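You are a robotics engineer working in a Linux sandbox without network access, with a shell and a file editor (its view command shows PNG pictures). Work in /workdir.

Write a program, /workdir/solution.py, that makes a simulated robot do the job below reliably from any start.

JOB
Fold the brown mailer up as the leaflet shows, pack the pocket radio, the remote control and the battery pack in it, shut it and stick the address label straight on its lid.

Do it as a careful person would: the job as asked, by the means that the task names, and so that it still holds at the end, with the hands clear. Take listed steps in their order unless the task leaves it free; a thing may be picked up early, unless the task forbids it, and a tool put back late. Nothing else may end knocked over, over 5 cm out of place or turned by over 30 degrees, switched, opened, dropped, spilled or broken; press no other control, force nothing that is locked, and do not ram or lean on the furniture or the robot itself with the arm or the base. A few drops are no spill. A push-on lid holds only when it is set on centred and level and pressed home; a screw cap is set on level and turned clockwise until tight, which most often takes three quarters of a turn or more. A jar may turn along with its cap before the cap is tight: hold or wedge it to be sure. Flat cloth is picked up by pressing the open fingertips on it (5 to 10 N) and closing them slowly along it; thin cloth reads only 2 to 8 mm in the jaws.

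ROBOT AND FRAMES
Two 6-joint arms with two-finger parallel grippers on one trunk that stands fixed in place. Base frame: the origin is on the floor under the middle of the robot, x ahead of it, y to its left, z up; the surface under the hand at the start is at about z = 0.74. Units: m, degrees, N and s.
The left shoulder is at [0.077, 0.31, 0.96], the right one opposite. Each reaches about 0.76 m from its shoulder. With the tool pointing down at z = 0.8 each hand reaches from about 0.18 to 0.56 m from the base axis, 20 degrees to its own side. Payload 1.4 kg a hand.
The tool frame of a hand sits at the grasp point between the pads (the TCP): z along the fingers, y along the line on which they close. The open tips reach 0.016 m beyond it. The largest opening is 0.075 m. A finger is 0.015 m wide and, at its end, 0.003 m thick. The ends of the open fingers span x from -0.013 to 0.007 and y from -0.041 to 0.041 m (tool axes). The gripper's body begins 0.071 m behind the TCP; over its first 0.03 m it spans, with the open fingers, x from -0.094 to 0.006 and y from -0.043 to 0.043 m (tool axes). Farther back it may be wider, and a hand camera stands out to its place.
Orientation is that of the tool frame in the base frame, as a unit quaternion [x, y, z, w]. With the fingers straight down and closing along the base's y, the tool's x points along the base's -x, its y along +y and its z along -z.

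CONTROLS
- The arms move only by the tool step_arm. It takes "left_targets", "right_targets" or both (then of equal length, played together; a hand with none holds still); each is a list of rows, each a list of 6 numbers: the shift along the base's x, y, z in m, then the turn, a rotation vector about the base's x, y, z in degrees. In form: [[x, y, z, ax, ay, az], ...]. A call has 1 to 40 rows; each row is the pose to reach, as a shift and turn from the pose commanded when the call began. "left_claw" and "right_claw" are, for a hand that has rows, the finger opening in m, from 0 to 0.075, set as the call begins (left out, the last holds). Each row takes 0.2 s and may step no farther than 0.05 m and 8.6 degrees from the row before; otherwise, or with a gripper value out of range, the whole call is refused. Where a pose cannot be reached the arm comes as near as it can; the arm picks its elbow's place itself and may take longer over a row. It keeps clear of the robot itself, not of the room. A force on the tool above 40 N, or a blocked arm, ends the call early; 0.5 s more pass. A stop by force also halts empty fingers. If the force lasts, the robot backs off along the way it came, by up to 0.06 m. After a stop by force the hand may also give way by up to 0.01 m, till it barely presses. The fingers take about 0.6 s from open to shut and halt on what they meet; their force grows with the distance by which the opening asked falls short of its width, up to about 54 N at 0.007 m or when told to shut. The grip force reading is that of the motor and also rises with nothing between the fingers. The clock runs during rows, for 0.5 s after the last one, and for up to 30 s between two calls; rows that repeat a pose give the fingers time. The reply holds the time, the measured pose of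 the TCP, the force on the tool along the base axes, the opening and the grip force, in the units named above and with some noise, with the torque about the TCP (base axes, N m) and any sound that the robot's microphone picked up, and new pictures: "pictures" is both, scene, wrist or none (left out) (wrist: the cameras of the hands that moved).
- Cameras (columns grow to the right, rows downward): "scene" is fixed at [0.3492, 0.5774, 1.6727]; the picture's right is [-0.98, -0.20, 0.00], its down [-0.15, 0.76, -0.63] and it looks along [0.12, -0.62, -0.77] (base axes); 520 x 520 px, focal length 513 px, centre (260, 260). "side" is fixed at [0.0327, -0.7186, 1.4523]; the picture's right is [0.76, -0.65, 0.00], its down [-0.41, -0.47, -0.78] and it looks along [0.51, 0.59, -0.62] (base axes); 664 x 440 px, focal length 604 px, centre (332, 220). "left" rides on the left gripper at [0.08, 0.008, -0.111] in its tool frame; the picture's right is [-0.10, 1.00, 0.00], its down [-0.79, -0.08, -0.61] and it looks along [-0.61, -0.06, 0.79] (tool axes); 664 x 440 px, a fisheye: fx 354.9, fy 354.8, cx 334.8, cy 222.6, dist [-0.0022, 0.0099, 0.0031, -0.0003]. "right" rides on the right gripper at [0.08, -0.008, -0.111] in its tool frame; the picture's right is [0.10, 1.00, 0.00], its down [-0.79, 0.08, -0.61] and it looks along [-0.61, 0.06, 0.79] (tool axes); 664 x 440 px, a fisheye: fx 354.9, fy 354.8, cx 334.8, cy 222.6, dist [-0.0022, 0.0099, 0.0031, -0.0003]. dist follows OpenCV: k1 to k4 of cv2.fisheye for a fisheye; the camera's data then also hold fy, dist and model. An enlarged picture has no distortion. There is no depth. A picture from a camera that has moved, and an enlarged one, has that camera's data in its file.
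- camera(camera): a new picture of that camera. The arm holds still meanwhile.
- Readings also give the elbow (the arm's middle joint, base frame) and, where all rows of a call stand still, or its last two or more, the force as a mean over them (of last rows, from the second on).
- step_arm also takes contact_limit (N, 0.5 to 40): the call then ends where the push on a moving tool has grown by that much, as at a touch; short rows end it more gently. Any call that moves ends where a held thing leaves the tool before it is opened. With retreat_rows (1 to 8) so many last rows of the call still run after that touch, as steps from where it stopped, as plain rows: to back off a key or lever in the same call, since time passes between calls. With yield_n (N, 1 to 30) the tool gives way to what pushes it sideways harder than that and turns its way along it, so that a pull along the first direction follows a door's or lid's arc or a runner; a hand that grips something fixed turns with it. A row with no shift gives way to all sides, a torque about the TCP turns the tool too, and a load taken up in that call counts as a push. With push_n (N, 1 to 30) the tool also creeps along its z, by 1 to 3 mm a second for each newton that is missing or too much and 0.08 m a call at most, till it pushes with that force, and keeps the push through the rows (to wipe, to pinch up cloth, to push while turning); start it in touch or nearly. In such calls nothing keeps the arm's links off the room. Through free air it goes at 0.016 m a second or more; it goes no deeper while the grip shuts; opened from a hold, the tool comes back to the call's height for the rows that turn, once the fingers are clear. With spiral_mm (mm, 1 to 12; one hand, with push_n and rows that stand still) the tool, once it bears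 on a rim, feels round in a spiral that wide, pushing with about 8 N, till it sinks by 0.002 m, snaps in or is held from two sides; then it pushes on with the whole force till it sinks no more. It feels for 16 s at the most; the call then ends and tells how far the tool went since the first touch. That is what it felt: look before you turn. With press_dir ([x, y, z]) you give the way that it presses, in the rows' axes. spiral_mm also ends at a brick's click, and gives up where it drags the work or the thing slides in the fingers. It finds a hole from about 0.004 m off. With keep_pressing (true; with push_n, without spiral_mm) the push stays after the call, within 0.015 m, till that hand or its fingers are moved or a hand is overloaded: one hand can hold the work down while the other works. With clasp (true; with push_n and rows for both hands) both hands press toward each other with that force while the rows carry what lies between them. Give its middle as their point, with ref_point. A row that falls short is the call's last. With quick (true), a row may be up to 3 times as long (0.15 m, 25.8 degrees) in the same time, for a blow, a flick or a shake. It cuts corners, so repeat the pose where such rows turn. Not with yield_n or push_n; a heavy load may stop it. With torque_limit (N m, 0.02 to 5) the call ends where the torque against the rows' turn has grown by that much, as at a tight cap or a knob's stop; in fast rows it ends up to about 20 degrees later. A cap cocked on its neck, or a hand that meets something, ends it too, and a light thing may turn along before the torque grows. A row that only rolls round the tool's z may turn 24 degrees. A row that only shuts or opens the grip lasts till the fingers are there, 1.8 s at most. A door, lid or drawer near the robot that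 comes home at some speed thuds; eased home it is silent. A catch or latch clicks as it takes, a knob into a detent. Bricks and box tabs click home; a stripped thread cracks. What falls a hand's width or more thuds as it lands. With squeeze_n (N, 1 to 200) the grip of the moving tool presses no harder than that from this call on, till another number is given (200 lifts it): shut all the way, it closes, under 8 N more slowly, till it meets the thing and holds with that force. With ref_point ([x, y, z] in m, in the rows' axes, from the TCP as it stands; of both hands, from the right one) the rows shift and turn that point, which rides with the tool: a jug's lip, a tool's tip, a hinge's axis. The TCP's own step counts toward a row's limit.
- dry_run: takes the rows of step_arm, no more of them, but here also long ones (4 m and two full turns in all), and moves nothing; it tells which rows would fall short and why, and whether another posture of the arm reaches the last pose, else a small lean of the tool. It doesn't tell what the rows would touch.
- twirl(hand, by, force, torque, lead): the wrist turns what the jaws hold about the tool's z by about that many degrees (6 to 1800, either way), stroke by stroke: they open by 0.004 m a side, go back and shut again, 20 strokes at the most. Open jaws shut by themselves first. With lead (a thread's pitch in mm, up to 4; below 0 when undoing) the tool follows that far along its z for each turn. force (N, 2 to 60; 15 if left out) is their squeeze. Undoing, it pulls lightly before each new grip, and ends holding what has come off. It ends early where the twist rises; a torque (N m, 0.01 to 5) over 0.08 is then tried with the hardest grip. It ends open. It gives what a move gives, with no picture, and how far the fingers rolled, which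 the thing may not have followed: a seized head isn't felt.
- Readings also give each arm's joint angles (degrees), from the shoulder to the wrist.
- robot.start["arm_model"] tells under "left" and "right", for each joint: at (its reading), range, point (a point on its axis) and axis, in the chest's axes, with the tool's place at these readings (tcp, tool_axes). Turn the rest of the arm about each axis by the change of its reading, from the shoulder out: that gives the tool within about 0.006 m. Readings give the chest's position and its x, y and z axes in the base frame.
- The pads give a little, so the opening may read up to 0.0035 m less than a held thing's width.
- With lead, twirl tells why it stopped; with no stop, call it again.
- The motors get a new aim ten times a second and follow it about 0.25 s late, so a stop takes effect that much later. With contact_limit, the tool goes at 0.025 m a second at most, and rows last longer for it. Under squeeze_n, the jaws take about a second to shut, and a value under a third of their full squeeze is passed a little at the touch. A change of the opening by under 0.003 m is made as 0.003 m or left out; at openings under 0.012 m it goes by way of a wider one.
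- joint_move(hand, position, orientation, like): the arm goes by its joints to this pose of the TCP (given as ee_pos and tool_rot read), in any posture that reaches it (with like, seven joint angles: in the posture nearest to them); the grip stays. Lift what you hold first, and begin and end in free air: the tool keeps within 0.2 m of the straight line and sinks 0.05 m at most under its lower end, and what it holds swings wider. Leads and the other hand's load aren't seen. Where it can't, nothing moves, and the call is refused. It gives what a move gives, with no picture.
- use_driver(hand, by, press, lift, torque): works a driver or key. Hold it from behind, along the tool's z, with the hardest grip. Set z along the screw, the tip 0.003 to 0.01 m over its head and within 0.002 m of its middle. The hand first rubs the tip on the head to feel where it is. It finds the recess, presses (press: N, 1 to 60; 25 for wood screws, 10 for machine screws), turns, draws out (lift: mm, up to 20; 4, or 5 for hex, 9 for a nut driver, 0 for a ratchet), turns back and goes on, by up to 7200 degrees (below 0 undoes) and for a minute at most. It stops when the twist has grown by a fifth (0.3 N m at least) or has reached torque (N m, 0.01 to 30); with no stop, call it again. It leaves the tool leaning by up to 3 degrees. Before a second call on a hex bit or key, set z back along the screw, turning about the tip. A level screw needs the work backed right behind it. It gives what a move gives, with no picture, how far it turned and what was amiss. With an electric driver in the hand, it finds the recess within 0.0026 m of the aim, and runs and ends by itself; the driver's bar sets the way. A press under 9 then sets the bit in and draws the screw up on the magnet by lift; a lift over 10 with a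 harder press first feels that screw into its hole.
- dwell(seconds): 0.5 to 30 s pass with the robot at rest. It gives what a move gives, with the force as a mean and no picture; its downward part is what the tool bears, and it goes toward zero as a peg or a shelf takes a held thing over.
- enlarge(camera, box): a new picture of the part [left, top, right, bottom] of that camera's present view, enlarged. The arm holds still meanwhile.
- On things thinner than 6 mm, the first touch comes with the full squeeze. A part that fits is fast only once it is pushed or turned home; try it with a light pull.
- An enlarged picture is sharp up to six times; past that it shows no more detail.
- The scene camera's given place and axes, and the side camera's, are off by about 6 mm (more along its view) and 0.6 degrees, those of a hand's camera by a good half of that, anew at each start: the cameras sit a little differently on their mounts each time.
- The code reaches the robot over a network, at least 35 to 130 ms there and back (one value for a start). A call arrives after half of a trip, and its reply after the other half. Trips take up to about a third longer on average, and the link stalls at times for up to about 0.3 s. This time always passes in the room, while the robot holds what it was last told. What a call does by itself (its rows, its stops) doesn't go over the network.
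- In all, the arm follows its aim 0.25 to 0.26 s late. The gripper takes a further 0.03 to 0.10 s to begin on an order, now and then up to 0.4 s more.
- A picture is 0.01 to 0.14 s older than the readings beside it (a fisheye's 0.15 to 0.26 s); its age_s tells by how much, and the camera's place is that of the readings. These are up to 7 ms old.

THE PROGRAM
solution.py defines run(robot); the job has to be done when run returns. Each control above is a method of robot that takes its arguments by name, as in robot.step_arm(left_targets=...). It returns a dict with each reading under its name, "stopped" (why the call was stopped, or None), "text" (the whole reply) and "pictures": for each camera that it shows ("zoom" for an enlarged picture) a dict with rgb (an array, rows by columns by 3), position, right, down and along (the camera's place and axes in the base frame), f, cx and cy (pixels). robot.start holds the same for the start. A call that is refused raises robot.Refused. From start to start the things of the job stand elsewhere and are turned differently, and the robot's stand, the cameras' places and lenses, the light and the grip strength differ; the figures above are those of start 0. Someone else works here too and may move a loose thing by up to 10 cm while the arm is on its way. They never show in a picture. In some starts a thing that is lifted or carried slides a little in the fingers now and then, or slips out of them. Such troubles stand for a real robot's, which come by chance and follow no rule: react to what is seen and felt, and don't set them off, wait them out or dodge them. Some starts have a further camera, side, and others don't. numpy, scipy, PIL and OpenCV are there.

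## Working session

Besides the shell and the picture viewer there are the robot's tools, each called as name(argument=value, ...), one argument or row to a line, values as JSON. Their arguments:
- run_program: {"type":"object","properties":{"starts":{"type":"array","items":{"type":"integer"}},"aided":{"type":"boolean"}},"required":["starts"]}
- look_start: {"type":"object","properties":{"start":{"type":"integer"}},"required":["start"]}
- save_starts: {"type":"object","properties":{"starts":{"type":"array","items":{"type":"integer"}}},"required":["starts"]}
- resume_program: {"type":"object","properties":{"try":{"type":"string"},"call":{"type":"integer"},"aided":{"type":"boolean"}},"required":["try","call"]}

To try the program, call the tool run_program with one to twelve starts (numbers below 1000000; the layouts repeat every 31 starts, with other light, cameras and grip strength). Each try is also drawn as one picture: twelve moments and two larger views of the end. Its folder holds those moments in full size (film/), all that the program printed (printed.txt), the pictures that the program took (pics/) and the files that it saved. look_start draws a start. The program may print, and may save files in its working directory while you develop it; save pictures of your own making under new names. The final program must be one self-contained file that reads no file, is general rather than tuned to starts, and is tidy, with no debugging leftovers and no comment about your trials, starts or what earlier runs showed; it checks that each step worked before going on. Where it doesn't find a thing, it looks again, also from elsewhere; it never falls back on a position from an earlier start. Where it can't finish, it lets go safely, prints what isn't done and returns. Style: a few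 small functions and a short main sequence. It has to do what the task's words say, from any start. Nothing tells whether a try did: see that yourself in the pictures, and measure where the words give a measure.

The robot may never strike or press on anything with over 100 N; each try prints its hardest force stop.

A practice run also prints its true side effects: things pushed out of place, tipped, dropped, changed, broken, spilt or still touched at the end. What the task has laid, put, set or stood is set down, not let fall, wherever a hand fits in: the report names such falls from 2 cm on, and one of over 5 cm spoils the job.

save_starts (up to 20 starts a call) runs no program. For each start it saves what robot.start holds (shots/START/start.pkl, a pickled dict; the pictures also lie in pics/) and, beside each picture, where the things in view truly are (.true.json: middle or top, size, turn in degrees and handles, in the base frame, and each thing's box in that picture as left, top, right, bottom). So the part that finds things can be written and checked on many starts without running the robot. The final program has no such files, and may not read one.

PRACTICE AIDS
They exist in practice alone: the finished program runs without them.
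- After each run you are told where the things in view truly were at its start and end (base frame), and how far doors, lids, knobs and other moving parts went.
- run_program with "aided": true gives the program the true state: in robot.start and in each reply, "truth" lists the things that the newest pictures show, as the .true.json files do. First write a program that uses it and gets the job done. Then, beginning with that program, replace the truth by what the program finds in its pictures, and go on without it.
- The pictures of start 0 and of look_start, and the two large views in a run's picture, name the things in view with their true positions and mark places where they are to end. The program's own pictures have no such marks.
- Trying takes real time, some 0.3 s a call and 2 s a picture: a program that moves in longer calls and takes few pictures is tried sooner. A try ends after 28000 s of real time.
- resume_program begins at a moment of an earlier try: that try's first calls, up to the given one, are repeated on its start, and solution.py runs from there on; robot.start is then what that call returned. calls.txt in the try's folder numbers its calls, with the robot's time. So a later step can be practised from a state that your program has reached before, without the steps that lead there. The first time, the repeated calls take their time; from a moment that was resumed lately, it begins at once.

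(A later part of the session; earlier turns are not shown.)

```bash
cd /workdir; cat src/p4_job.py; cat src/p5_walls.py
```

```text
# ---------------------------------------------------------------- the job's state

SIZES = {"remote control": (124, 38, 16), "pocket radio": (90, 54, 16), "battery pack": (52, 30, 16)}


class Job(Robot):
    """The robot with what it knows of the mailer and the other things."""

    def __init__(self, link):
        super().__init__(link)
        self.mailer = Sheet("brown", mailer_panels(), 1.35, 2.7)
        self.fold, self.loose = self.mailer.state, {}
        keys = {place: (None, (0, 0), (1, 0), np.add(rectangle(6, 6), place))
                for place in product(np.linspace(-52.2, 22.2, 7), (-10.4, 0, 10.4))}
        self.items = {"remote control": Sheet("keys", keys, 16), "pocket radio": Sheet.plain("red", 90, 54, 8, 16),
                      "battery pack": Sheet.plain("blue", 52, 30, 8, 12)}
        self.label = Sheet.plain("white", 100, 91, 75)
        self.label.yaws, self.label.least_match = (-135, -44), .75
        self.edge, self.views = None, []

    @property
    def box(self):
        return self.mailer.place

    def tip(self, arm, at=(0, 0, 0)):
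        """Where a point of a tool is in the mailer's frame."""
        return self.box.local(arm.point(at))

    def expect(self, name, angle, doubt=12):
        """Note what a fold should be by now; one with no doubt is fixed from here on."""
        self.fold[name] = angle
        self.loose = {key: value for key, value in (self.loose | {name: doubt}).items() if value}

    def look(self, *arms, or_else=None):
        """Correct the mailer's place and folds by what these hands' cameras show.

        or_else gives the folds as they would be had the last move failed.
        """
        self.views = [View(self, arm) for arm in arms or self.arms]
        before, cover, results = dict(self.fold), coverage(self.mailer, self.views), []
        for guess in [{}] + [or_else] * bool(or_else):
            for shift, more, turn in (5, 1, 0), (20, 1.5, 0), (50, 1.5, 0), (50, 1.5, 25), (50, 1.5, -25):
                self.fold.update(before | guess | {"yaw": before["yaw"] + turn})
                folds = {name: more * doubt for name, doubt in (self.loose | dict.fromkeys(guess, 15)).items()}
                match = fit(self.mailer, self.views, {"x": shift, "y": shift, "yaw": 1 + shift / 4} | folds)
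                results.append((cover(self.fold) - 30 * bool(guess), match, dict(self.fold), dict(self.mailer.doubt)))
                if match > .85 - shift / 400:
                    break
        _, self.match, state, doubts = max(results, key=lambda result: result[0])
        self.fold.update(state if self.match > .6 else before)
        if self.match <= .6:
            raise Trouble("the mailer does not look as it should")
        self.loose = {name: max(4, doubts[name]) for name in self.loose}

    def ear_angle(self, name):
        """The fold of an ear, by its border against the card behind it; None if it isn't turned in."""
        angles = np.arange(36, 109, 3)
        scores = np.array([self.views[0].contrast(self.mailer, self.fold | {name: angle}, name) for angle in angles])
        return angles[scores.argmax()] if scores.max() > np.median(scores) + .035 else None

    def review(self, or_else=None):
        """Take both hands off to the sides and look."""
        self.step_back(*self.arms, claw=75)
        self.look(or_else=or_else)

    def lookout(self, arm):
        """A place beside and above the mailer from which a hand sees it."""
        place = Place(*np.clip(self.box.pose, (385, -100, -95), (450, 60, -85)))
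        return place.aim((arm.side * 190, -35, 150), pointing(arm.side, 35, 12, -X))

    def step_back(self, *arms, claw=None):
        self.travel({arm: self.lookout(arm) for arm in arms}, claw=claw, rest=1)

    def let_go(self, arm, opening, up=80):
        self.go(arm, arm.aim.slack(), claw=opening, rest=2)
        self.go(arm, arm.aim.shifted(up * Z))

    def press(self, goals, force):
        """Come down slowly with shut fingers, each on its aim, and bear on what they meet."""
        self.move({arm: [aim.shifted(15 * Z)] for arm, aim in goals.items()}, claw=0)
        self.move({arm: [aim.shifted(-2 * Z)] for arm, aim in goals.items()}, step=5)
        self.move({arm: [Aim(vec(*aim.tip[:2], arm.point()[2]), aim.axes, vec(0, 0, -force, 0, 0, 0))]
                   for arm, aim in goals.items()})


def viewpoint(target, tool, distance):
    """Aim from which a hand's camera sees a point of the base frame above its fingers."""
    return Aim(target - tool @ (vec(80, 0, -126) + distance * vec(-.42, 0, .91)), tool, np.zeros(6))


def spot_in(view, thing, spot):
    """Whether a view shows all of a thing near a spot; if so, its place is set."""
    if search(thing, view, spot - (200, 260), spot + (200, 260), range(*thing.yaws, 4), 2, .12) < .52:
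        return False
    match = fit(thing, [view], {"x": 3, "y": 3, "yaw": 4}, (.5, .1), (5, 4, 3))
    return match > thing.least_match and sample(view.clear, view.project(thing.posed(thing.state)[0])).mean() > .93


def find(job, arm, things, around):
    """Look from one spot after another, round a point, until each of the things is seen."""
    for step in (0, 0), (80, -60), (-80, 50), (50, 100), (0, -130), (-100, -80), (-60, 160), (130, 40):
        spot = np.clip(around + vec(1, -arm.side) * step, (300, -560), (600, 560))
        outward = spin(2, np.degrees(np.arctan2(*(spot - arm.shoulder[:2])[::-1])) / 2 - 90)
        aims = [viewpoint(vec(*spot, TABLE + 40), outward @ closing_x(1, 0, pitch), 290) for pitch in (0, -10, -20, -30)]
        job.travel({arm: next((aim for aim in aims if arm.margin(aim) > 12), aims[-1])}, claw=75, rest=1)
        view = View(job, arm)
        things = {name: thing for name, thing in things.items() if not spot_in(view, thing, spot)}
        if not things:
            return
    raise Trouble("not found: " + ", ".join(things))


def survey(job):
    """Look at the flat mailer from many poses to learn where the hands truly are; find all things."""
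    views = []
    for aims in zip(survey_poses(-1), survey_poses(1)):
        job.travel(dict(zip(job.arms, aims)), claw=75, rest=1)
        views += [View(job, arm) for arm in job.arms]
    calibrate(job, job.mailer, views)
    job.edge = table_edge(views)
    find(job, job.left, job.items, vec(470, 290))
    find(job, job.right, {"address label": job.label}, vec(510, -410))


def rim(thing, length, width, height, shift=0):
    """Points round the top of a thing."""
    top = Sheet.plain(None, length, width, height)
    top.put(*thing.place.base(shift * Y)[:2], thing.state["yaw"])
    return top.posed(top.state)[0]


def neighbours(job, but=None):
    """Points round the label feeder and the things that still lie on the table."""
    return np.concatenate([rim(job.label, 124, 146, 75, 27)]
                          + [rim(thing, *SIZES[name]) for name, thing in job.items.items() if name != but])


def headroom(job, arm, aims, opening=0, but=None):
    """How far an arm at these aims stays from the other things, the trunk and its joints' limits."""
    trunk = list(product((115, 140, 163), range(-400, 401, 20), (815, 845, 868)))
    shoulder = [arm.shoulder + (125 * cos(a), 125 * sin(a), z) for a in range(-90, 91, 10) for z in (-90, -50, -15)]
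    points = np.r_[neighbours(job, but), trunk, shoulder]
    return min(2 * arm.margin(*aims), *[clearance(arm, aim, opening, points) for aim in aims])


def roomy_y(job, x, yaw, wish):
    """The y nearest the wish at which the mailer lies well clear of its neighbours."""
    others = neighbours(job)[:, :2]

    def merit(y):
        points = job.mailer.posed(job.fold | {"x": x, "y": y, "yaw": yaw})[0]
        points = points[points[:, 2] < TABLE + 25, :2]
        return min(25, np.linalg.norm(points[:, None] - others, axis=2).min()) - abs(y - wish) / 10

    return max(job.fold["y"] + np.arange(-60, 61, 10), key=merit)


# ---------------------------------------------------------------- front and back wall

WALL = 67.5
FRONT, BACK = vec(0, -54, 1.3), vec(0, 54, 1.3)


def ray(angle):
    """Direction from the front hinge along a wall that is folded up by that angle."""
    return vec(0, -cos(angle), sin(angle))


def slide_flat(job, goal):
    """Clamp the flat mailer lightly by two of its ears, with fingertips on the table, and slide it."""
    way = [Place(*pose) for pose in np.linspace(job.box.pose, goal, 7)]

    def aim(arm, hold, place, gap=0, z=2, force=(0, 0, 0)):
        return place.aim((arm.side * (149 + gap), hold[0], z), closing_x(arm.side, *hold[1:]), force)

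    def merit(arm, hold):
        aims = [aim(arm, hold, place, 12, z) for place in (way[0], way[-1]) for z in (2, 90)]
        return min(headroom(job, arm, aims), aims[0].tip[0] - job.edge - 10, 20) - (hold[1] + abs(hold[2])) / 20

    holds = {arm: max(product((-79, 79), (4, 20), (20, 0, -20, -40)), key=partial(merit, arm)) for arm in job.arms}
    job.travel({arm: aim(arm, holds[arm], way[0], 12, 90) for arm in job.arms}, claw=0)
    job.press({arm: aim(arm, holds[arm], way[0], 12, 0) for arm in job.arms}, 3)
    level = {arm: job.tip(arm)[2] for arm in job.arms}
    job.both(lambda arm: [aim(arm, holds[arm], place, 0, level[arm], (-4 * arm.side, 0, -3)) for place in way], step=10, turn=3)
    job.both(lambda arm: [aim(arm, holds[arm], way[-1], gap, z) for gap, z in ((0, level[arm]), (4, 15), (12, 90))], step=20)
    job.mailer.put(*goal)


def lay_out(job):
    """Bring the flat mailer square before the robot, with its front wall on the table."""
    turn = np.interp(job.edge, (260, 350), (0, 14))
    x = max(job.edge + 135 + turn / 2, np.clip(job.fold["x"], 380, 400))
    job.review()
    for _ in range(4):
        before = {key: job.fold[key] for key in ("x", "y", "yaw")}
        goal = vec(x, roomy_y(job, x, -90 - turn, -75), -90 - turn)
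        if (abs(goal - job.box.pose) < (10, 25, 8 - turn / 4)).all():
            return
        slide_flat(job, goal + (3, 0, 0))
        job.review(or_else=before)
    raise Trouble("the mailer would not slide into place")


def pry_front(job, along, pitch):
    """Grip the flat front wall between its hinge and its edge, and roll it up a little."""
    arm, box, inner = job.right, job.box, vec(0, -37.5, 0)

    def aim(point, tilt, at, push=0, torque=0):
        return box.aim(point, closing_y(1, -tilt, pitch), (0, 0, -push), (torque, 0, 0), at)

    foot = vec(along, -49.5, 0)
    job.travel({arm: aim(foot + 70 * Z, -2, inner)}, claw=75)
    job.go(arm, aim(foot + 16 * Z, -2, inner))
    job.go(arm, aim(foot + 2 * Z, -2, inner), step=5)
    foot[2] = job.tip(arm, inner)[2]
    job.go(arm, aim(foot, -2, inner, 20, .75))
    job.go(arm, aim(foot, -2, .95 * inner, 20, .75), claw=WALL - 6, squeeze=16, rest=4)
    inner = inner * arm.opening / 75
    foot = job.tip(arm, inner)
    job.go(arm, *[aim(foot, tilt, inner, 20, -.2 * (tilt > -2)) for tilt in range(-2, 39, 2)], step=4, rest=3)
    job.go(arm, aim(foot, 38, inner), claw=75, rest=2)
    job.go(arm, aim(foot + (0, -10, 25), 38, inner), aim(foot + (0, -10, 70), 12, inner))


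def pinch_front(job, along, pitch):
    """Close on the edge of the slanting front wall and follow it up; returns the radius of the pinch."""
    arm, box, start, lean = job.right, job.box, job.fold["front"], 15
    depth = (WALL * sin(start) - 4.7 + 6 * sin(pitch)) / cos(lean)

    def span(angle):
        return max(3, depth * cos(angle + lean) / sin(angle + lean) + 3)

    def aim(angle, opening, gap=0):
        edge = FRONT + along * X + WALL * ray(angle)
        return box.aim(edge - depth * ray(90 - lean) + (opening / 2 - gap) * ray(180 - lean),
                       closing_y(1, lean, pitch), (0, 0, -3 * (angle > start)))

    opening = min(75, span(start) + 18)
    ready, back = aim(start, opening, 9), box.axes @ ray(90 - lean)
    job.travel({arm: ready.shifted(25 * back + 45 * Z)}, claw=opening)
    job.go(arm, ready.shifted(15 * back))
    job.go(arm, ready, step=3)
    job.go(arm, aim(start, span(start)), claw=0, squeeze=25, rest=3)
    if start < 46:
        job.go(arm, *[aim(angle, span(angle)) for angle in np.arange(start + 4, 50, 4)], step=6)
    job.go(arm, *[aim(angle, span(angle)) for angle in np.linspace(max(49, start), 75, 8)[1:]],
           claw=0, squeeze=200, step=6, rest=2)
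    return min(WALL - 8, (job.tip(arm)[2] - 1.3) / sin(75))


def raise_front(job):
    """Work the front wall up until the right hand holds it deep between its fingers."""
    arm = job.right
    for attempt in range(12):
        along, angle = (60, 45, 70)[attempt % 3], job.fold["front"]
        if angle < 11:
            pry_front(job, along, (-20, -14, -26)[attempt % 3] - max(0, job.fold["x"] - 430) / 7)
            job.expect("front", 12, 8)
        else:
            radius = pinch_front(job, 60, -20 if angle < 34 else -30)
            if arm.opening > 1 and angle >= 34:
                job.expect("front", 75, 6)
                return
            if arm.opening > 1:
                def aim(angle, roll, *load):
                    return job.box.aim(FRONT + 60 * X + radius * ray(angle), closing_y(1, roll, -20), *load)
                job.go(arm, *[aim(t, 86 - t, (0, 0, -5), (-.25, 0, 0)) for t in (80, 85, 90)], rest=15)
                job.go(arm, *[aim(t, 15) for t in (80, 70, 60, 50)])
            job.expect("front", 44 if arm.opening > 1 else angle)
            job.let_go(arm, 50, 50)
        job.review()
    raise Trouble("the front wall would not come up")


class Pinch:
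    """A hand's hold on the front wall, by which it steadies, tilts or slides the mailer."""

    def __init__(self, job, arm, pitch):
        self.job, self.arm, self.pitch = job, arm, pitch
        self.along, self.radius = job.tip(arm)[0], (job.tip(arm)[2] - 1.3) / sin(job.fold["front"])

    def aim(self, angle, push=0, rest=87):
        return self.job.box.aim(FRONT + self.along * X + self.radius * ray(angle), closing_y(self.arm.side, 90 - angle, self.pitch),
                                (0, 0, -push), (-.41 * np.radians(angle - rest), 0, 0))

    def slide(self, x, y, yaw, angle, rest=87):
        job = self.job
        job.go(self.arm, self.aim(angle, 0, rest))
        job.mailer.put(x, y, yaw)
        job.go(self.arm, self.aim(angle, 0, rest), step=12, turn=3)
        job.expect("front", angle, 4)
        self.steady(angle, rest)

    def steady(self, angle, rest=87, or_else=None):
        """Bear down, and have the other hand see where the mailer has come to lie."""
        self.job.go(self.arm, self.aim(angle, 10, rest), rest=1)
        self.job.look(self.job.other(self.arm), or_else=or_else)
        self.along = self.job.tip(self.arm)[0]

    def release(self):
        """Bend the wall past upright, to make good what its crease has lost, and let it go."""
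        self.job.go(self.arm, self.aim(95, 5), rest=8)
        self.job.go(self.arm, self.aim(87))
        self.job.let_go(self.arm, 30, 100)
        self.job.expect("front", 86, 5)


def hold_down(job, point):
    """Pin a flat panel to the table with the left hand, which leans out of the right one's way."""
    aim = job.box.aim((*point, 3), pointing(-1, 42, 5, Y))
    job.travel({job.left: aim.shifted(job.box.axes @ (-40, 0, 125))}, claw=0)
    job.go(job.left, aim.shifted(90 * Z))
    job.press({job.left: aim}, 18)


def raise_back(job):
    """Crease the back wall: pin the lid, and carry the base up and over by the front wall."""
    arm, pinch = job.right, Pinch(job, job.right, -30)
    x = max(375, job.edge + 20) - 54
    pinch.slide(x, roomy_y(job, x, -95, -75), -95, 80, 50)
    hold_down(job, (-50, 155))
    box, pinned, hinge, extra = job.box, job.tip(job.left)[1], BACK + pinch.along * X, 0

    def aim(lift, effort=1):
        wall = np.interp(lift, (0, 10, 50, 90, 145), (82, 86, 102, 106, 114))
        force = effort * ((np.interp(lift, (0, 50, 90, 145), (1, 3, 5.5, 6.5)) + extra) * ray(lift + 90)
                          - np.interp(lift, (5, 20, 50), (0, 6, 9)) * ray(lift))
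        lever = pinch.radius * ray(wall)
        return box.aim(hinge + 106 * ray(lift) + lever, closing_y(1, 90 - wall, -30), force, np.cross(force, lever) / 1e3)

    job.go(arm, aim(0, 0), aim(6, 0))
    for low, high in zip((6, 20, 35, 50, 65, 80, 95, 105), (20, 35, 50, 65, 80, 95, 105, 112)):
        job.go(arm, *map(aim, np.linspace(low, high, 4)[1:]))
        hinge[1] = BACK[1] + job.tip(job.left)[1] - pinned
        _, y, z = box.axes.T @ arm.pose()[1][:, 2]
        _, y, z = job.tip(arm) - pinch.radius * ray(np.degrees(np.arctan2(-z, y))) - hinge
        extra = np.clip(extra + .4 * (high - np.degrees(np.arctan2(z, -y))), -4, 8)
        if arm.opening < 1:
            raise Trouble("the front wall slipped from the fingers")
    job.go(arm, aim(112), rest=15)
    extra = 0
    job.go(arm, *[aim(lift, max(0, lift - 50) / 70) for lift in range(105, 44, -5)])
    job.go(job.left, job.left.aim.slack(), job.left.aim.shifted(50 * Z), job.left.aim.shifted(box.axes @ (-100, -15, 107)),
           job.left.aim.shifted(box.axes @ (-170, -115, 130)))
    x = max(385, job.edge + 75)
    goal = x, roomy_y(job, x, -92, -75), -92
    box = Place(*(box.pose + goal) / 2)
    job.go(arm, *[aim(lift, 0) for lift in range(40, -1, -5)])
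    job.mailer.put(*box.pose)
    job.expect("back", 49, 10)
    job.step_back(job.left)
    pinch.slide(*goal, 80, 55)
    if job.fold["back"] < 38:
        raise Trouble("the back wall did not take its crease")


def overbend_front(job):
    """Press the front wall nearly flat on the base, so that it springs back to upright."""
    arm, along, outer = job.right, job.tip(job.right)[0], vec(0, 17, 0)
    hold_down(job, (-55, 28))
    pin = job.left.aim

    def push(angle, effort=1):
        return effort * .41 * np.radians(.42 * angle + 9.3) / .052 * ray(angle + 90)

    def aim(angle, effort=1, more=0):
        point = FRONT + along * X + 52 * ray(angle) + (1.3 + max(0, 15.5 * cos(angle))) * ray(angle - 90)
        return job.box.aim(point, closing_y(1, 0, -35), push(angle, effort) - more * Z, at=outer)

    def sweep(angles, efforts, **options):
        job.move({arm: list(map(aim, angles, efforts)),
                  job.left: [pin._replace(load=pin.load - np.r_[job.box.axes @ (push(*a) * (.6, .6, 0)), 0, 0, 0])
                             for a in zip(angles, efforts)]}, **options)

    sweep([80], [1], claw={arm: 34}, rest=1)
    sweep(np.linspace(85, 170, 15), np.ones(15), rest=1)
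    for more in (5, 10, 14, 18, 22):
        if arm.strain < 32:
            job.go(arm, aim(170, 1, more), rest=3)
    job.go(arm, rest=12)
    angles = np.linspace(165, 76, 16)
    sweep(angles, np.clip((angles - 88) / 77, 0, 1))
    job.move({arm: [arm.aim.shifted(60 * Z)], job.left: [pin.slack(), pin.shifted(90 * Z), pin.shifted(job.box.axes @ (-130, -20, 130))]})
    job.expect("front", 87, 8)
    for side in job.arms:
        job.expect(side.name + " front ear", -45, 0)
    job.review()
    if job.fold["front"] < 80:
        raise Trouble("the front wall does not stay up")


def raise_walls(job):
    if job.fold["front"] < 11:
        lay_out(job)
    raise_front(job)
    if job.fold["back"] < 38:
        raise_back(job)
    overbend_front(job)
```

```bash
cd /workdir; cat dv/base.py; cat dv/w.py; cat lg; cat b; ./lg 114_start14 196 262 | cut -c1-220
```

```text
import pickle, time, sys, glob, traceback, copy
np.set_printoptions(precision=1, suppress=True, linewidth=200)
LOG=open('log.txt','w',buffering=1)
import types; sys.modules['sol']=types.ModuleType('sol')
for _n,_c in list(globals().items()):
    if isinstance(_c,type) and _c.__module__==__name__: _c.__module__='sol'; setattr(sys.modules['sol'],_n,_c)
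_print=print
def log(*a): _print(*a,file=LOG)
def short(n): return ''.join(w[0].upper() if w in('left','right') else w[:2] for w in n.split())
def print(*a,**k):
    _print(*a,**k); log('PRINT',*a)
class Link:
    def __init__(s, r): s.r=r; s.start=r.start; s.Refused=r.Refused; s.n=0; s.truth={}; s.last=r.start; s.pics=0
    def __getattr__(s, n):
        if n.startswith('__'): raise AttributeError(n)
        def f(**k):
            a=getattr(s.r,n)(**k); s.last=a if 'time_s' in a else s.last; s.call=a; s.n+=1; s.pics+=len(a.get('pictures') or ())
            if a.get('pictures'): s.truth.update({t['name']:t for t in a.get('truth') or ()})
            return a
        return f
def true_folds(T):
    D={}
    for n,t in T.items():
        if 'now' in t:
            n=n[13:].replace(' wall top',' top').replace(' wall','').replace('tuck ','').replace('lid wing','wing'); D[n]=t['now']
    return D
def where():
    return '<'.join('%s:%d'%(f.name,f.lineno) for f in traceback.extract_stack()[::-1] if f.name not in('where','step_back','review','fold_left','fold_right','lock_left','lock_right','raise_walls','shear','play','move','go','both','travel','dlook','dplay','run','<module>','<lambda>','attempt','dfind','drive') and 'solution' in f.filename)
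def dump(job):
    link,job.link=job.link,None
    try: return pickle.dumps({k:v for k,v in job.__dict__.items() if k!='views'})
    finally: job.link=link
_look,_play,_View,_find=Job.look,Robot.play,View,find
SEEN=[]; CASES=[]
class View(_View):
    def __init__(s,robot,arm,picture=None):
        super().__init__(robot,arm,picture); SEEN.append(dict(arm=arm.name,q=arm.q,read=arm.read,lens={k:v for k,v in s.lens.items() if k!='rgb'},jpg=cv2.imencode('.png',s.lens['rgb'])[1]))
def dlook(job,*a,**k):
    job.link.truth={}; SEEN.clear(); before=dump(job); b=dict(job.fold); t=time.process_time(); err=None
    try: r=_look(job,*a,**k)
    except Trouble as e: err=e
    T=job.link.truth; F=true_folds(T); m=T.get('brown mailer')
    CASES.append(dict(job=before,seen=list(SEEN),truth=copy.deepcopy(T),where=where(),after=dict(job.fold)))
    txt=' '.join('%s=%.0f>%.0f(%s)~%.0f'%(short(n),b[n],job.fold[n],'%.0f'%F[n] if n in F else '?',job.mailer.doubt.get(n,0)) for n in job.mailer.panels if abs(job.fold[n])>2.5 or abs(F.get(n,0))>2.5)
    log('LOOK',len(CASES)-1,'#%d'%job.link.n,where(),'m%.2f'%getattr(job,'match',0),'%.1fs'%(time.process_time()-t),vec(b['x'],b['y'],b['yaw']),'>',job.box.pose,'err',job.box.pose-vec(m['centre'][0]*1e3,m['centre'][1]*1e3,m['yaw']) if m else '?',txt)
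    if err: raise err
    return r
Job.look=dlook
_ear=Job.ear_angle
def dear(job,name):
    a=_ear(job,name); log('EAR',name,a,true_folds(job.link.truth).get(name)); return a
Job.ear_angle=dear
def dfind(job,arm,things,*a):
    job.link.truth={}; SEEN.clear(); before=dump(job)
    try: return _find(job,arm,things,*a)
    finally:
        T=job.link.truth; CASES.append(dict(job=before,seen=list(SEEN),truth=copy.deepcopy(T),where=where()))
        for n,t in things.items(): log('FIND',len(CASES)-1,len(SEEN),n,t.place.pose,t.place.pose-vec(*np.array(T[n]['centre'][:2])*1e3,T[n]['yaw']) if n in T else '?')
find=dfind
def dplay(job,rows,options):
    e=''
    try: _play(job,rows,options)
    except Trouble as x: e='!! '+str(x); raise
    finally:
        log('  #%d t%.0f'%(job.link.n,job.link.last['time_s']),where(),*['%s%s>%s o%.1f f%s s%.0f'%(a.name[0].upper(),job.box.local(rows[a][-1].tip).round().astype(int),job.tip(a).round().astype(int),a.opening,(job.box.axes.T@a.force()).round().astype(int),a.strain) for a in rows],job.link.last.get('heard') or '',e)
        if WATCH&{f.name for f in traceback.extract_stack()}: watch(job)
WATCH=set()
def watch(job):
    job.link.truth={}; last=job.link.last; job.link.camera(camera='scene'); job.link.last=last
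    T=job.link.truth; F=true_folds(T); m=T.get('brown mailer')
    log('    W',' '.join('%s=%.0f'%(short(n),v) for n,v in F.items() if abs(v)>2.5 and (n in job.loose or abs(v-job.fold.get(n,0))>8)),(job.box.pose-vec(m['centre'][0]*1e3,m['centre'][1]*1e3,m['yaw'])).round() if m else '')
Robot.play=dplay
def drive(r,FROM=None,upto=99,steps=None):
    job=Job(Link(r)); first=0; marks=[]; t0=time.time()
    if r.start['time_s']>0:
        for f in glob.glob(f'/workdir/runs/{FROM}_*/marks.pkl'):
            for t,k,n,state,pos in pickle.load(open(f,'rb')):
                if abs(t-r.start['time_s'])<.06 and np.allclose(pos,r.start['left_ee_pos'],atol=3e-4): job.__dict__.update(pickle.loads(state),link=job.link); first=k; job.link.n=n
        assert first,'no mark'
    try:
        for k,step in list(enumerate(STEPS))[first:upto] if steps is None else enumerate(steps,first):
            log('STEP',k,step.__name__); attempt(job,step)
            job.link.dwell(seconds=.5); marks.append((job.link.last['time_s'],k+1,job.link.n,dump(job),job.link.last['left_ee_pos'])); log('MARK',k+1,'call',job.link.n,'t',job.link.last['time_s'],'real %.0f'%(time.time()-t0),'pics',job.link.pics)
        print('all done',job.link.n,'calls')
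    except Trouble as e: print('FAILED',k,step.__name__,e); log('FAILED',e)
    except Exception: _print(traceback.format_exc()[-900:]); log(traceback.format_exc())
    pickle.dump(marks,open('marks.pkl','wb')); pickle.dump(CASES,open('cases.pkl','wb'))
WATCH={'roll_inner','seat_tabs'}
def attempt(job,step,_a=attempt):
    return step(job) if step.__name__.startswith('lock') else _a(job,step)
def run(r): drive(r)
#!/bin/bash
# ./lg RUN_startN [from-call to-call] : overview (STEP/LOOK/PRINT) or the moves between two calls
f=$(ls -d /workdir/runs/$1*|head -1)/log.txt
if [ -z "$2" ]; then grep -v '^  ' $f | sed 's/<drive:[0-9]*//; s/ [0-9.]*s \[/ [/; s/  */ /g; s/\[ /[/g; s/ \]/]/g; s/~[0-9]*//g' | cut -c1-${W:-210}; grep '!!' $f | cut -c1-200
else awk -v a=$2 -v b=$3 '/^  #/{n=substr($1,2)+0} n>=a&&n<=b' $f | sed 's/<[a-z_]*:[0-9]*//g; s/  */ /g; s/\[ /[/g; s/ \]/]/g' | cut -c1-${W:-170}; fi
#!/bin/bash
# ./b        -> final solution.py ;  ./b NAME -> with dv/base.py and dv/NAME.py appended
cd /workdir; cat src/p*.py > solution.py
if [ -n "$1" ]; then cat dv/base.py dv/$1.py >> solution.py; fi
python3 -m pyflakes solution.py 2>/dev/null | grep -v "redefinition\|unused" | head; python3 -c "import ast;ast.parse(open('solution.py').read())"; wc -l solution.py
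 #197 t359 grab_front:1119 L[-55 -72 120]>[-55 -71 120] o34.7 f[0 0 0] s3 
 #198 t360 grab_front:1120 L[-55 -59 34]>[-57 -61 34] o34.7 f[1 1 -2] s2 
 #199 t362 grab_front:1121 L[-55 -59 34]>[-56 -61 33] o2.2 f[1 0 -1] s2 
 #200 t362 slide:986 L[-56 -57 33]>[-56 -58 33] o2.2 f[0 0 0] s4 
 #201 t364 slide:988 L[-56 -57 33]>[-58 -59 33] o2.2 f[0 0 0] s5 
 #202 t365 steady:994 L[-56 -57 33]>[-59 -59 32] o2.2 f[0 0 -11] s12 
LOOK 17 #203 steady:995 m0.93 0.2s [400. 31.5 -90.] > [398.5 30.6 -89.9] err [1.5 -4.4 0.1] fr=85>85(85)~4 ba=47>47(46)~1 Lfrea=90>90(88)~0 Rfrea=90>90(88)~0 Lbaea=84>84(
 #204 t367 hold_back_ear:1279 R[104 47 177]>[106 47 177] o35.0 f[0 -1 1] s8 
 #205 t369 hold_back_ear:1280 R[104 65 48]>[105 65 48] o35.0 f[0 -1 1] s2 
 #206 t370 hold_back_ear:1281 R[100 65 48]>[97 66 49] o2.2 f[1 -1 1] s1 
 #207 t372 hold_back_ear:1284 R[97 36 46]>[96 35 44] o2.2 f[2 -4 -11] s12 
 #208 t375 release:1000 L[-60 -51 33]>[-57 -50 34] o2.2 f[-1 -1 -4] s7 
 #209 t376 release:1001 L[-60 -56 33]>[-58 -54 33] o2.2 f[-1 -1 2] s3 
 #210 t377 let_go:773 L[-60 -56 33]>[-59 -55 33] o30.2 f[-1 0 1] s1 
 #211 t378 let_go:774 L[-60 -56 133]>[-61 -56 134] o30.2 f[0 0 1] s2 
 #212 t382 hold_back_ear:1287 L[-190 -35 150]>[-189 -36 149] o74.8 f[-1 0 2] s2 
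LOOK 18 #213 hold_back_ear:1288 m0.92 0.2s [398.5 30.6 -89.9] > [400.3 30.1 -90.4] err [1.3 -2.9 -0.4] fr=86>81(86)~1 ba=82>83(81)~0 li=0>0(3)~0 Lfrea=90>90(?)~0 Rfrea=90
 #214 t384 roll_inner:1234 L[-235 -15 165]>[-235 -15 166] o0.0 f[0 0 0] s1 
 W Rou=42 ba=81 fr=86 [1. -3. -0.]
 #216 t386 roll_inner:1236 L[-180 -15 85]>[-178 -18 84] o0.0 f[-1 -1 0] s2 
 W Rou=42 Lou=50 ba=81 [1. -3. -0.]
 #218 t388 roll_inner:1237 L[-102 -15 105]>[-99 -18 106] o0.0 f[0 -1 1] s1 
 W Rou=42 Lto=5 Lou=90 [3. -2. -1.]
 #220 t390 roll_inner:1240 L[-124 -15 78]>[-120 -19 78] o70.3 f[-1 -1 0] s2 R[96 26 41]>[95 25 38] o2.2 f[2 -3 -19] s18 
 W Rbaea=93 Lto=6 Rou=42 Lou=90 Lwi=-11 [6. 0. -3.]
 #222 t391 roll_inner:1241 L[-78 -15 71]>[-83 -14 66] o70.3 f[3 0 -3] s5 
 W Lto=14 Rbaea=93 Lin=55 Rou=42 Lou=90 [6. 0. -3.]
 #224 t392 roll_inner:1242 L[-74 -15 47]>[-75 -10 51] o60.2 f[1 0 -6] s3 
 W Rbaea=93 Lto=13 Lin=89 Lou=90 Rou=42 [6. 0. -3.]
 #226 t394 roll_inner:1244 L[-79 -15 38]>[-81 -10 40] o37.8 f[1 -1 -1] s6 
 W Lin=122 Rbaea=93 Lto=12 Lou=90 Rou=42 [6. 0. -3.]
 #228 t396 roll_inner:1244 L[-88 -15 33]>[-88 -10 35] o22.1 f[0 -2 0] s4 
 W Lin=138 Rbaea=93 Lou=90 Lto=18 Rou=42 [6. 0. -3.]
 #230 t397 roll_inner:1244 L[-95 -15 33]>[-91 -10 34] o17.6 f[-1 -2 1] s2 
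 W Lin=132 Rbaea=93 Lou=90 Lto=32 Rou=42 [6. 0. -3.]
 #232 t399 seat_tabs:1255 L[-94 -15 31]>[-93 -10 34] o8.7 f[0 -2 1] s3 
 W Lin=125 Lou=90 Rbaea=93 Lto=53 Rou=42 [6. 0. -3.]
 #234 t400 seat_tabs:1255 L[-94 -15 31]>[-93 -10 34] o8.4 f[0 -2 1] s4 
 W Lin=123 Lou=90 Rbaea=93 Lto=56 Rou=42 [6. 0. -3.]
 #236 t402 seat_tabs:1258 L[-95 -15 31]>[-95 -9 34] o8.4 f[-1 -2 2] s2 
 W Lin=122 Lou=90 Rbaea=92 Lto=58 Rou=42 [6. 0. -3.]
 #238 t403 seat_tabs:1259 L[-95 -15 31]>[-95 -10 33] o8.4 f[0 -2 -6] s8 
 W Lin=122 Lou=90 Rbaea=92 Lto=58 Rou=42 [6. 0. -3.]
 #240 t404 seat_tabs:1259 L[-97 -15 31]>[-95 -10 33] o8.4 f[-2 -2 -8] s15 
 W Lin=121 Lou=90 Rbaea=92 Lto=59 Rou=42 [6. 0. -3.]
 #242 t406 seat_tabs:1259 L[-100 -15 31]>[-95 -10 33] o9.8 f[-2 -3 -7] s15 
 W Lin=120 Lou=90 Rbaea=92 Lto=60 Rou=42 [6. 0. -3.]
 #244 t407 seat_tabs:1259 L[-102 -15 31]>[-96 -10 33] o12.3 f[-2 -2 -8] s14 
 W Lin=120 Lou=90 Rbaea=92 Lto=60 Rou=42 [6. 0. -3.]
 #246 t408 seat_tabs:1259 L[-102 -15 31]>[-96 -11 32] o12.3 f[-2 -1 -14] s22 
 W Lin=120 Lou=90 Rbaea=92 Lto=60 Rou=42 [6. 0. -3.]
 #248 t410 seat_tabs:1260 L[-99 -15 31]>[-95 -18 27] o24.4 f[-1 -1 3] s3 
 W Rbaea=92 Lin=119 Lou=90 Lto=53 Rou=42 [6. 0. -3.]
 #250 t411 seat_tabs:1260 L[-93 -15 31]>[-91 -16 31] o24.4 f[-1 -1 2] s3 
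 W Rbaea=92 Lin=114 Lou=90 Lto=50 Rou=41 [6. 0. -3.]
 #252 t413 seat_tabs:1255 L[-94 -15 31]>[-96 -13 30] o8.4 f[0 -2 3] s2 
 W Lin=123 Lou=90 Lto=56 Rou=41 [4. -1. -2.]
 #254 t414 seat_tabs:1255 L[-94 -15 31]>[-96 -13 30] o8.4 f[0 -2 3] s1 
 W Lin=123 Lou=90 Lto=57 Rou=41 [4. -1. -2.]
 #256 t415 seat_tabs:1258 L[-95 -15 31]>[-96 -13 31] o8.7 f[0 -2 2] s2 
 W Lin=121 Lou=90 Lto=58 Rou=41 [4. -2. -1.]
 #258 t416 seat_tabs:1259 L[-95 -15 31]>[-96 -14 29] o8.7 f[0 -2 -5] s6 
 W Lin=120 Lou=90 Lto=59 Rou=41 [4. -2. -1.]
 #260 t418 seat_tabs:1259 L[-97 -15 31]>[-97 -15 29] o9.0 f[-1 -2 -7] s11 
 W Lin=120 Lou=90 Lto=60 Rou=41 [4. -2. -1.]
 #262 t420 seat_tabs:1259 L[-100 -15 31]>[-97 -14 29] o10.4 f[-2 -3 -6] s14 
 W Lin=120 Lou=90 Lto=60 Rou=41 [4. -1. -1.]
```

```bash
cd /workdir; ls runs/114_start14/ runs/114_start14/film; ls runs/114_start14/pics | grep png | tail -60 | tr '\n' ' '; sed -n 215,232p runs/114_start14/calls.txt | cut -c1-160; grep -n "def roll" -A32 runs/068_start14/solution.py | cut -c1-220
```

```text
runs/114_start14/:
calls.txt
cases.pkl
film
film.png
log.txt
marks.pkl
pics
printed.txt
solution.py

runs/114_start14/film:
00_0s.png
01_79s.png
02_183s.png
03_372s.png
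04_402s.png
05_410s.png
06_421s.png
07_429s.png
08_436s.png
09_441s.png
10_445s.png
11_454s.png
151_right.png 160_left.png 168_left.png 176_left.png 189_left.png 190_right.png 199_right.png 207_right.png 215_right.png 229_left.png 230_right.png 238_right.png 249_left.png 251_scene.png 253_scene.png 255_scene.png 257_scene.png 259_scene.png 261_scene.png 263_scene.png 265_scene.png 267_scene.png 269_scene.png 271_scene.png 273_scene.png 275_scene.png 277_scene.png 279_scene.png 281_scene.png 283_scene.png 285_scene.png 287_scene.png 289_scene.png 291_scene.png 293_scene.png 295_scene.png 297_scene.png 299_scene.png 301_scene.png 303_scene.png 305_scene.png 307_scene.png 309_scene.png 311_scene.png 313_scene.png 315_scene.png 317_scene.png 319_scene.png 321_scene.png 323_scene.png 325_scene.png 327_scene.png 329_scene.png 331_scene.png 333_scene.png 335_scene.png 337_scene.png 339_scene.png 343_left.png 344_right.png 215 383.7 s camera
216 385.9 s step_arm
217 385.9 s camera
218 388.1 s step_arm
219 388.1 s camera
220 389.5 s step_arm
221 389.6 s camera
222 391.1 s step_arm
223 391.2 s camera
224 392.4 s step_arm
225 392.4 s camera
226 394.1 s step_arm
227 394.1 s camera
228 395.7 s step_arm
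229 395.8 s camera
230 397.3 s step_arm
231 397.4 s camera
232 399.1 s step_arm
370:def roll(b,h,mid=None,sq=8):
371-    P,show=SP(b,h)
372-    b.go(**{h:[P(235,165,35),P(250,100,45),P(240,55,50),P(195,50,50),P(180,85,50)],h+'_claw':0})
373-    b.go(**{h:[P(140,95,50,F=(-1.5,0)),P(102,105,50,F=(-2,0))]},step=.012); show('90')
374-    b.go(**{h:[P(102,105,50,70,F=(-2,0))],h+'_claw':.07},**(mid or {}),step=.012,hold=1); show('open',70)
375-    def A(be,F=2):
376-        x,z=92+45*cd(90+be),70+45*sd(90+be); l=np.interp(be,[50,90,120,150,180],[50,35,22,10,0]); x=min(x,89); w=min(70,(100-x)/cd(l)); return P(x,z,l,w,F=(-F*cd(be),-F*sd(be)-1))
377-    b.go(**{h:[P(80,104,50,70,F=(-2,0)),A(55)]},step=.012); show('in',70)
378-    b.go(**{h:[A(70),A(85),A(100)],h+'_claw':.06},step=.012); show('turn',60)
379-    for B in ((110,120,130),(140,150,160),(170,180,180)):
380-        r=b.go(**{h:[A(x,0) for x in B],h+'_claw':0},squeeze_n=sq,step=.006,hold=2); show(B[-1])
381-    return P,show
382-FROM='067'
383-def run(robot):
384-    b=start14(robot); W=b.W; E=ear_holder(b,'right',a=24,hh=42)
385-    P,show=roll(b,'left',dict(right=[E(96,18,X=96)])); allang(b)
386-    P,show=SP(b,'left',-40,22)
387-    b.go(left=[P(95,26,0)],left_claw=.016,hold=3); show('loose')
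388-    b.go(left=[P(95,25,0)],left_claw=0,squeeze_n=3,hold=8); show('sq3')
389-    for F in (10,20,28): b.go(left=[P(95,19,0,F=(0,-F))],hold=2); show(F); print(b.last['left_ft_force'])
390-    allang(b)
```

```bash
cd /workdir; grep -n "def mailer_panels" -B3 -A32 src/p2_eyes.py
```

```text
6-    return [(a * length / 2, b * width / 2) for a, b in ((-1, -1), (1, -1), (1, 1), (-1, 1))]
7-
8-
9:def mailer_panels():
10-    """Each panel's parent, a point and the direction of its hinge, and its outline when flat."""
11-    def both_halves(half):
12-        return half + [(-x, y) for x, y in half[::-1]]
13-
14-    ear = [(95, 57), (142, 57.5), (145, 60), (145, 104), (120, 119), (95, 120)]
15-    panels = {
16-        "base": (None, (0, 0), (1, 0), rectangle(196.6, 108)),
17-        "front": ("base", (0, -54), (-1, 0), both_halves([(3, -112), (7, -114.5), (10, -121.5), (95, -121.5), (95, -54)])),
18-        "back": ("base", (0, 54), (1, 0), both_halves([(95, 54), (95, 122.2)])),
19-        "lid": ("back", (0, 122.2), (1, 0), both_halves([(87.3, 122.2), (87.3, 227.4)])),
20-        "flap": ("lid", (0, 227.4), (1, 0), both_halves([(83, 227.4), (83, 271), (80.5, 280), (74, 286.5), (65, 289)]))}
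21-    right = {
22-        "front ear": ("front", 95, [(x, -y) for x, y in ear]),
23-        "back ear": ("back", 95, ear),
24-        "outer": ("base", 98.3, [(98.3, -55), (166.3, -55), (166.3, 55), (98.3, 55)]),
25-        "top": ("outer", 166.3, [(166.3, -51.5), (173.1, -51.5), (173.1, 51.5), (166.3, 51.5)]),
26-        "inner": ("top", 173.1, [(173.1, -51.5), (240, -48.5), (240, 48.5), (173.1, 51.5)]),
27-        "wing": ("lid", 87.3, [(87.3, 125), (104, 128.5), (120, 138), (135, 151.5), (147, 168), (147, 199), (87.3, 219.5)])}
28-    for (name, (parent, hinge, outline)), (word, s) in product(right.items(), (("left", -1), ("right", 1))):
29-        panels[f"{word} {name}"] = (parent if parent in panels else f"{word} {parent}", (s * hinge, 0), (0, -s),
30-                                    [(s * x, y) for x, y in outline])
31-    return panels
32-
33-
34-class Sheet:
35-    """Hinged panels of one tint; its state is its place and the angle of each fold."""
36-
37-    def __init__(self, tint, panels, height, thickness=0.0):
38-        self.tint, self.panels, self.height, self.thickness = tint, panels, height, thickness
39-        self.state = dict.fromkeys(["x", "y", "yaw", *panels], 0.0)
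40-        self.doubt, self.yaws, self.least_match = {}, (-180, 0), .3
41-        samples = []
```

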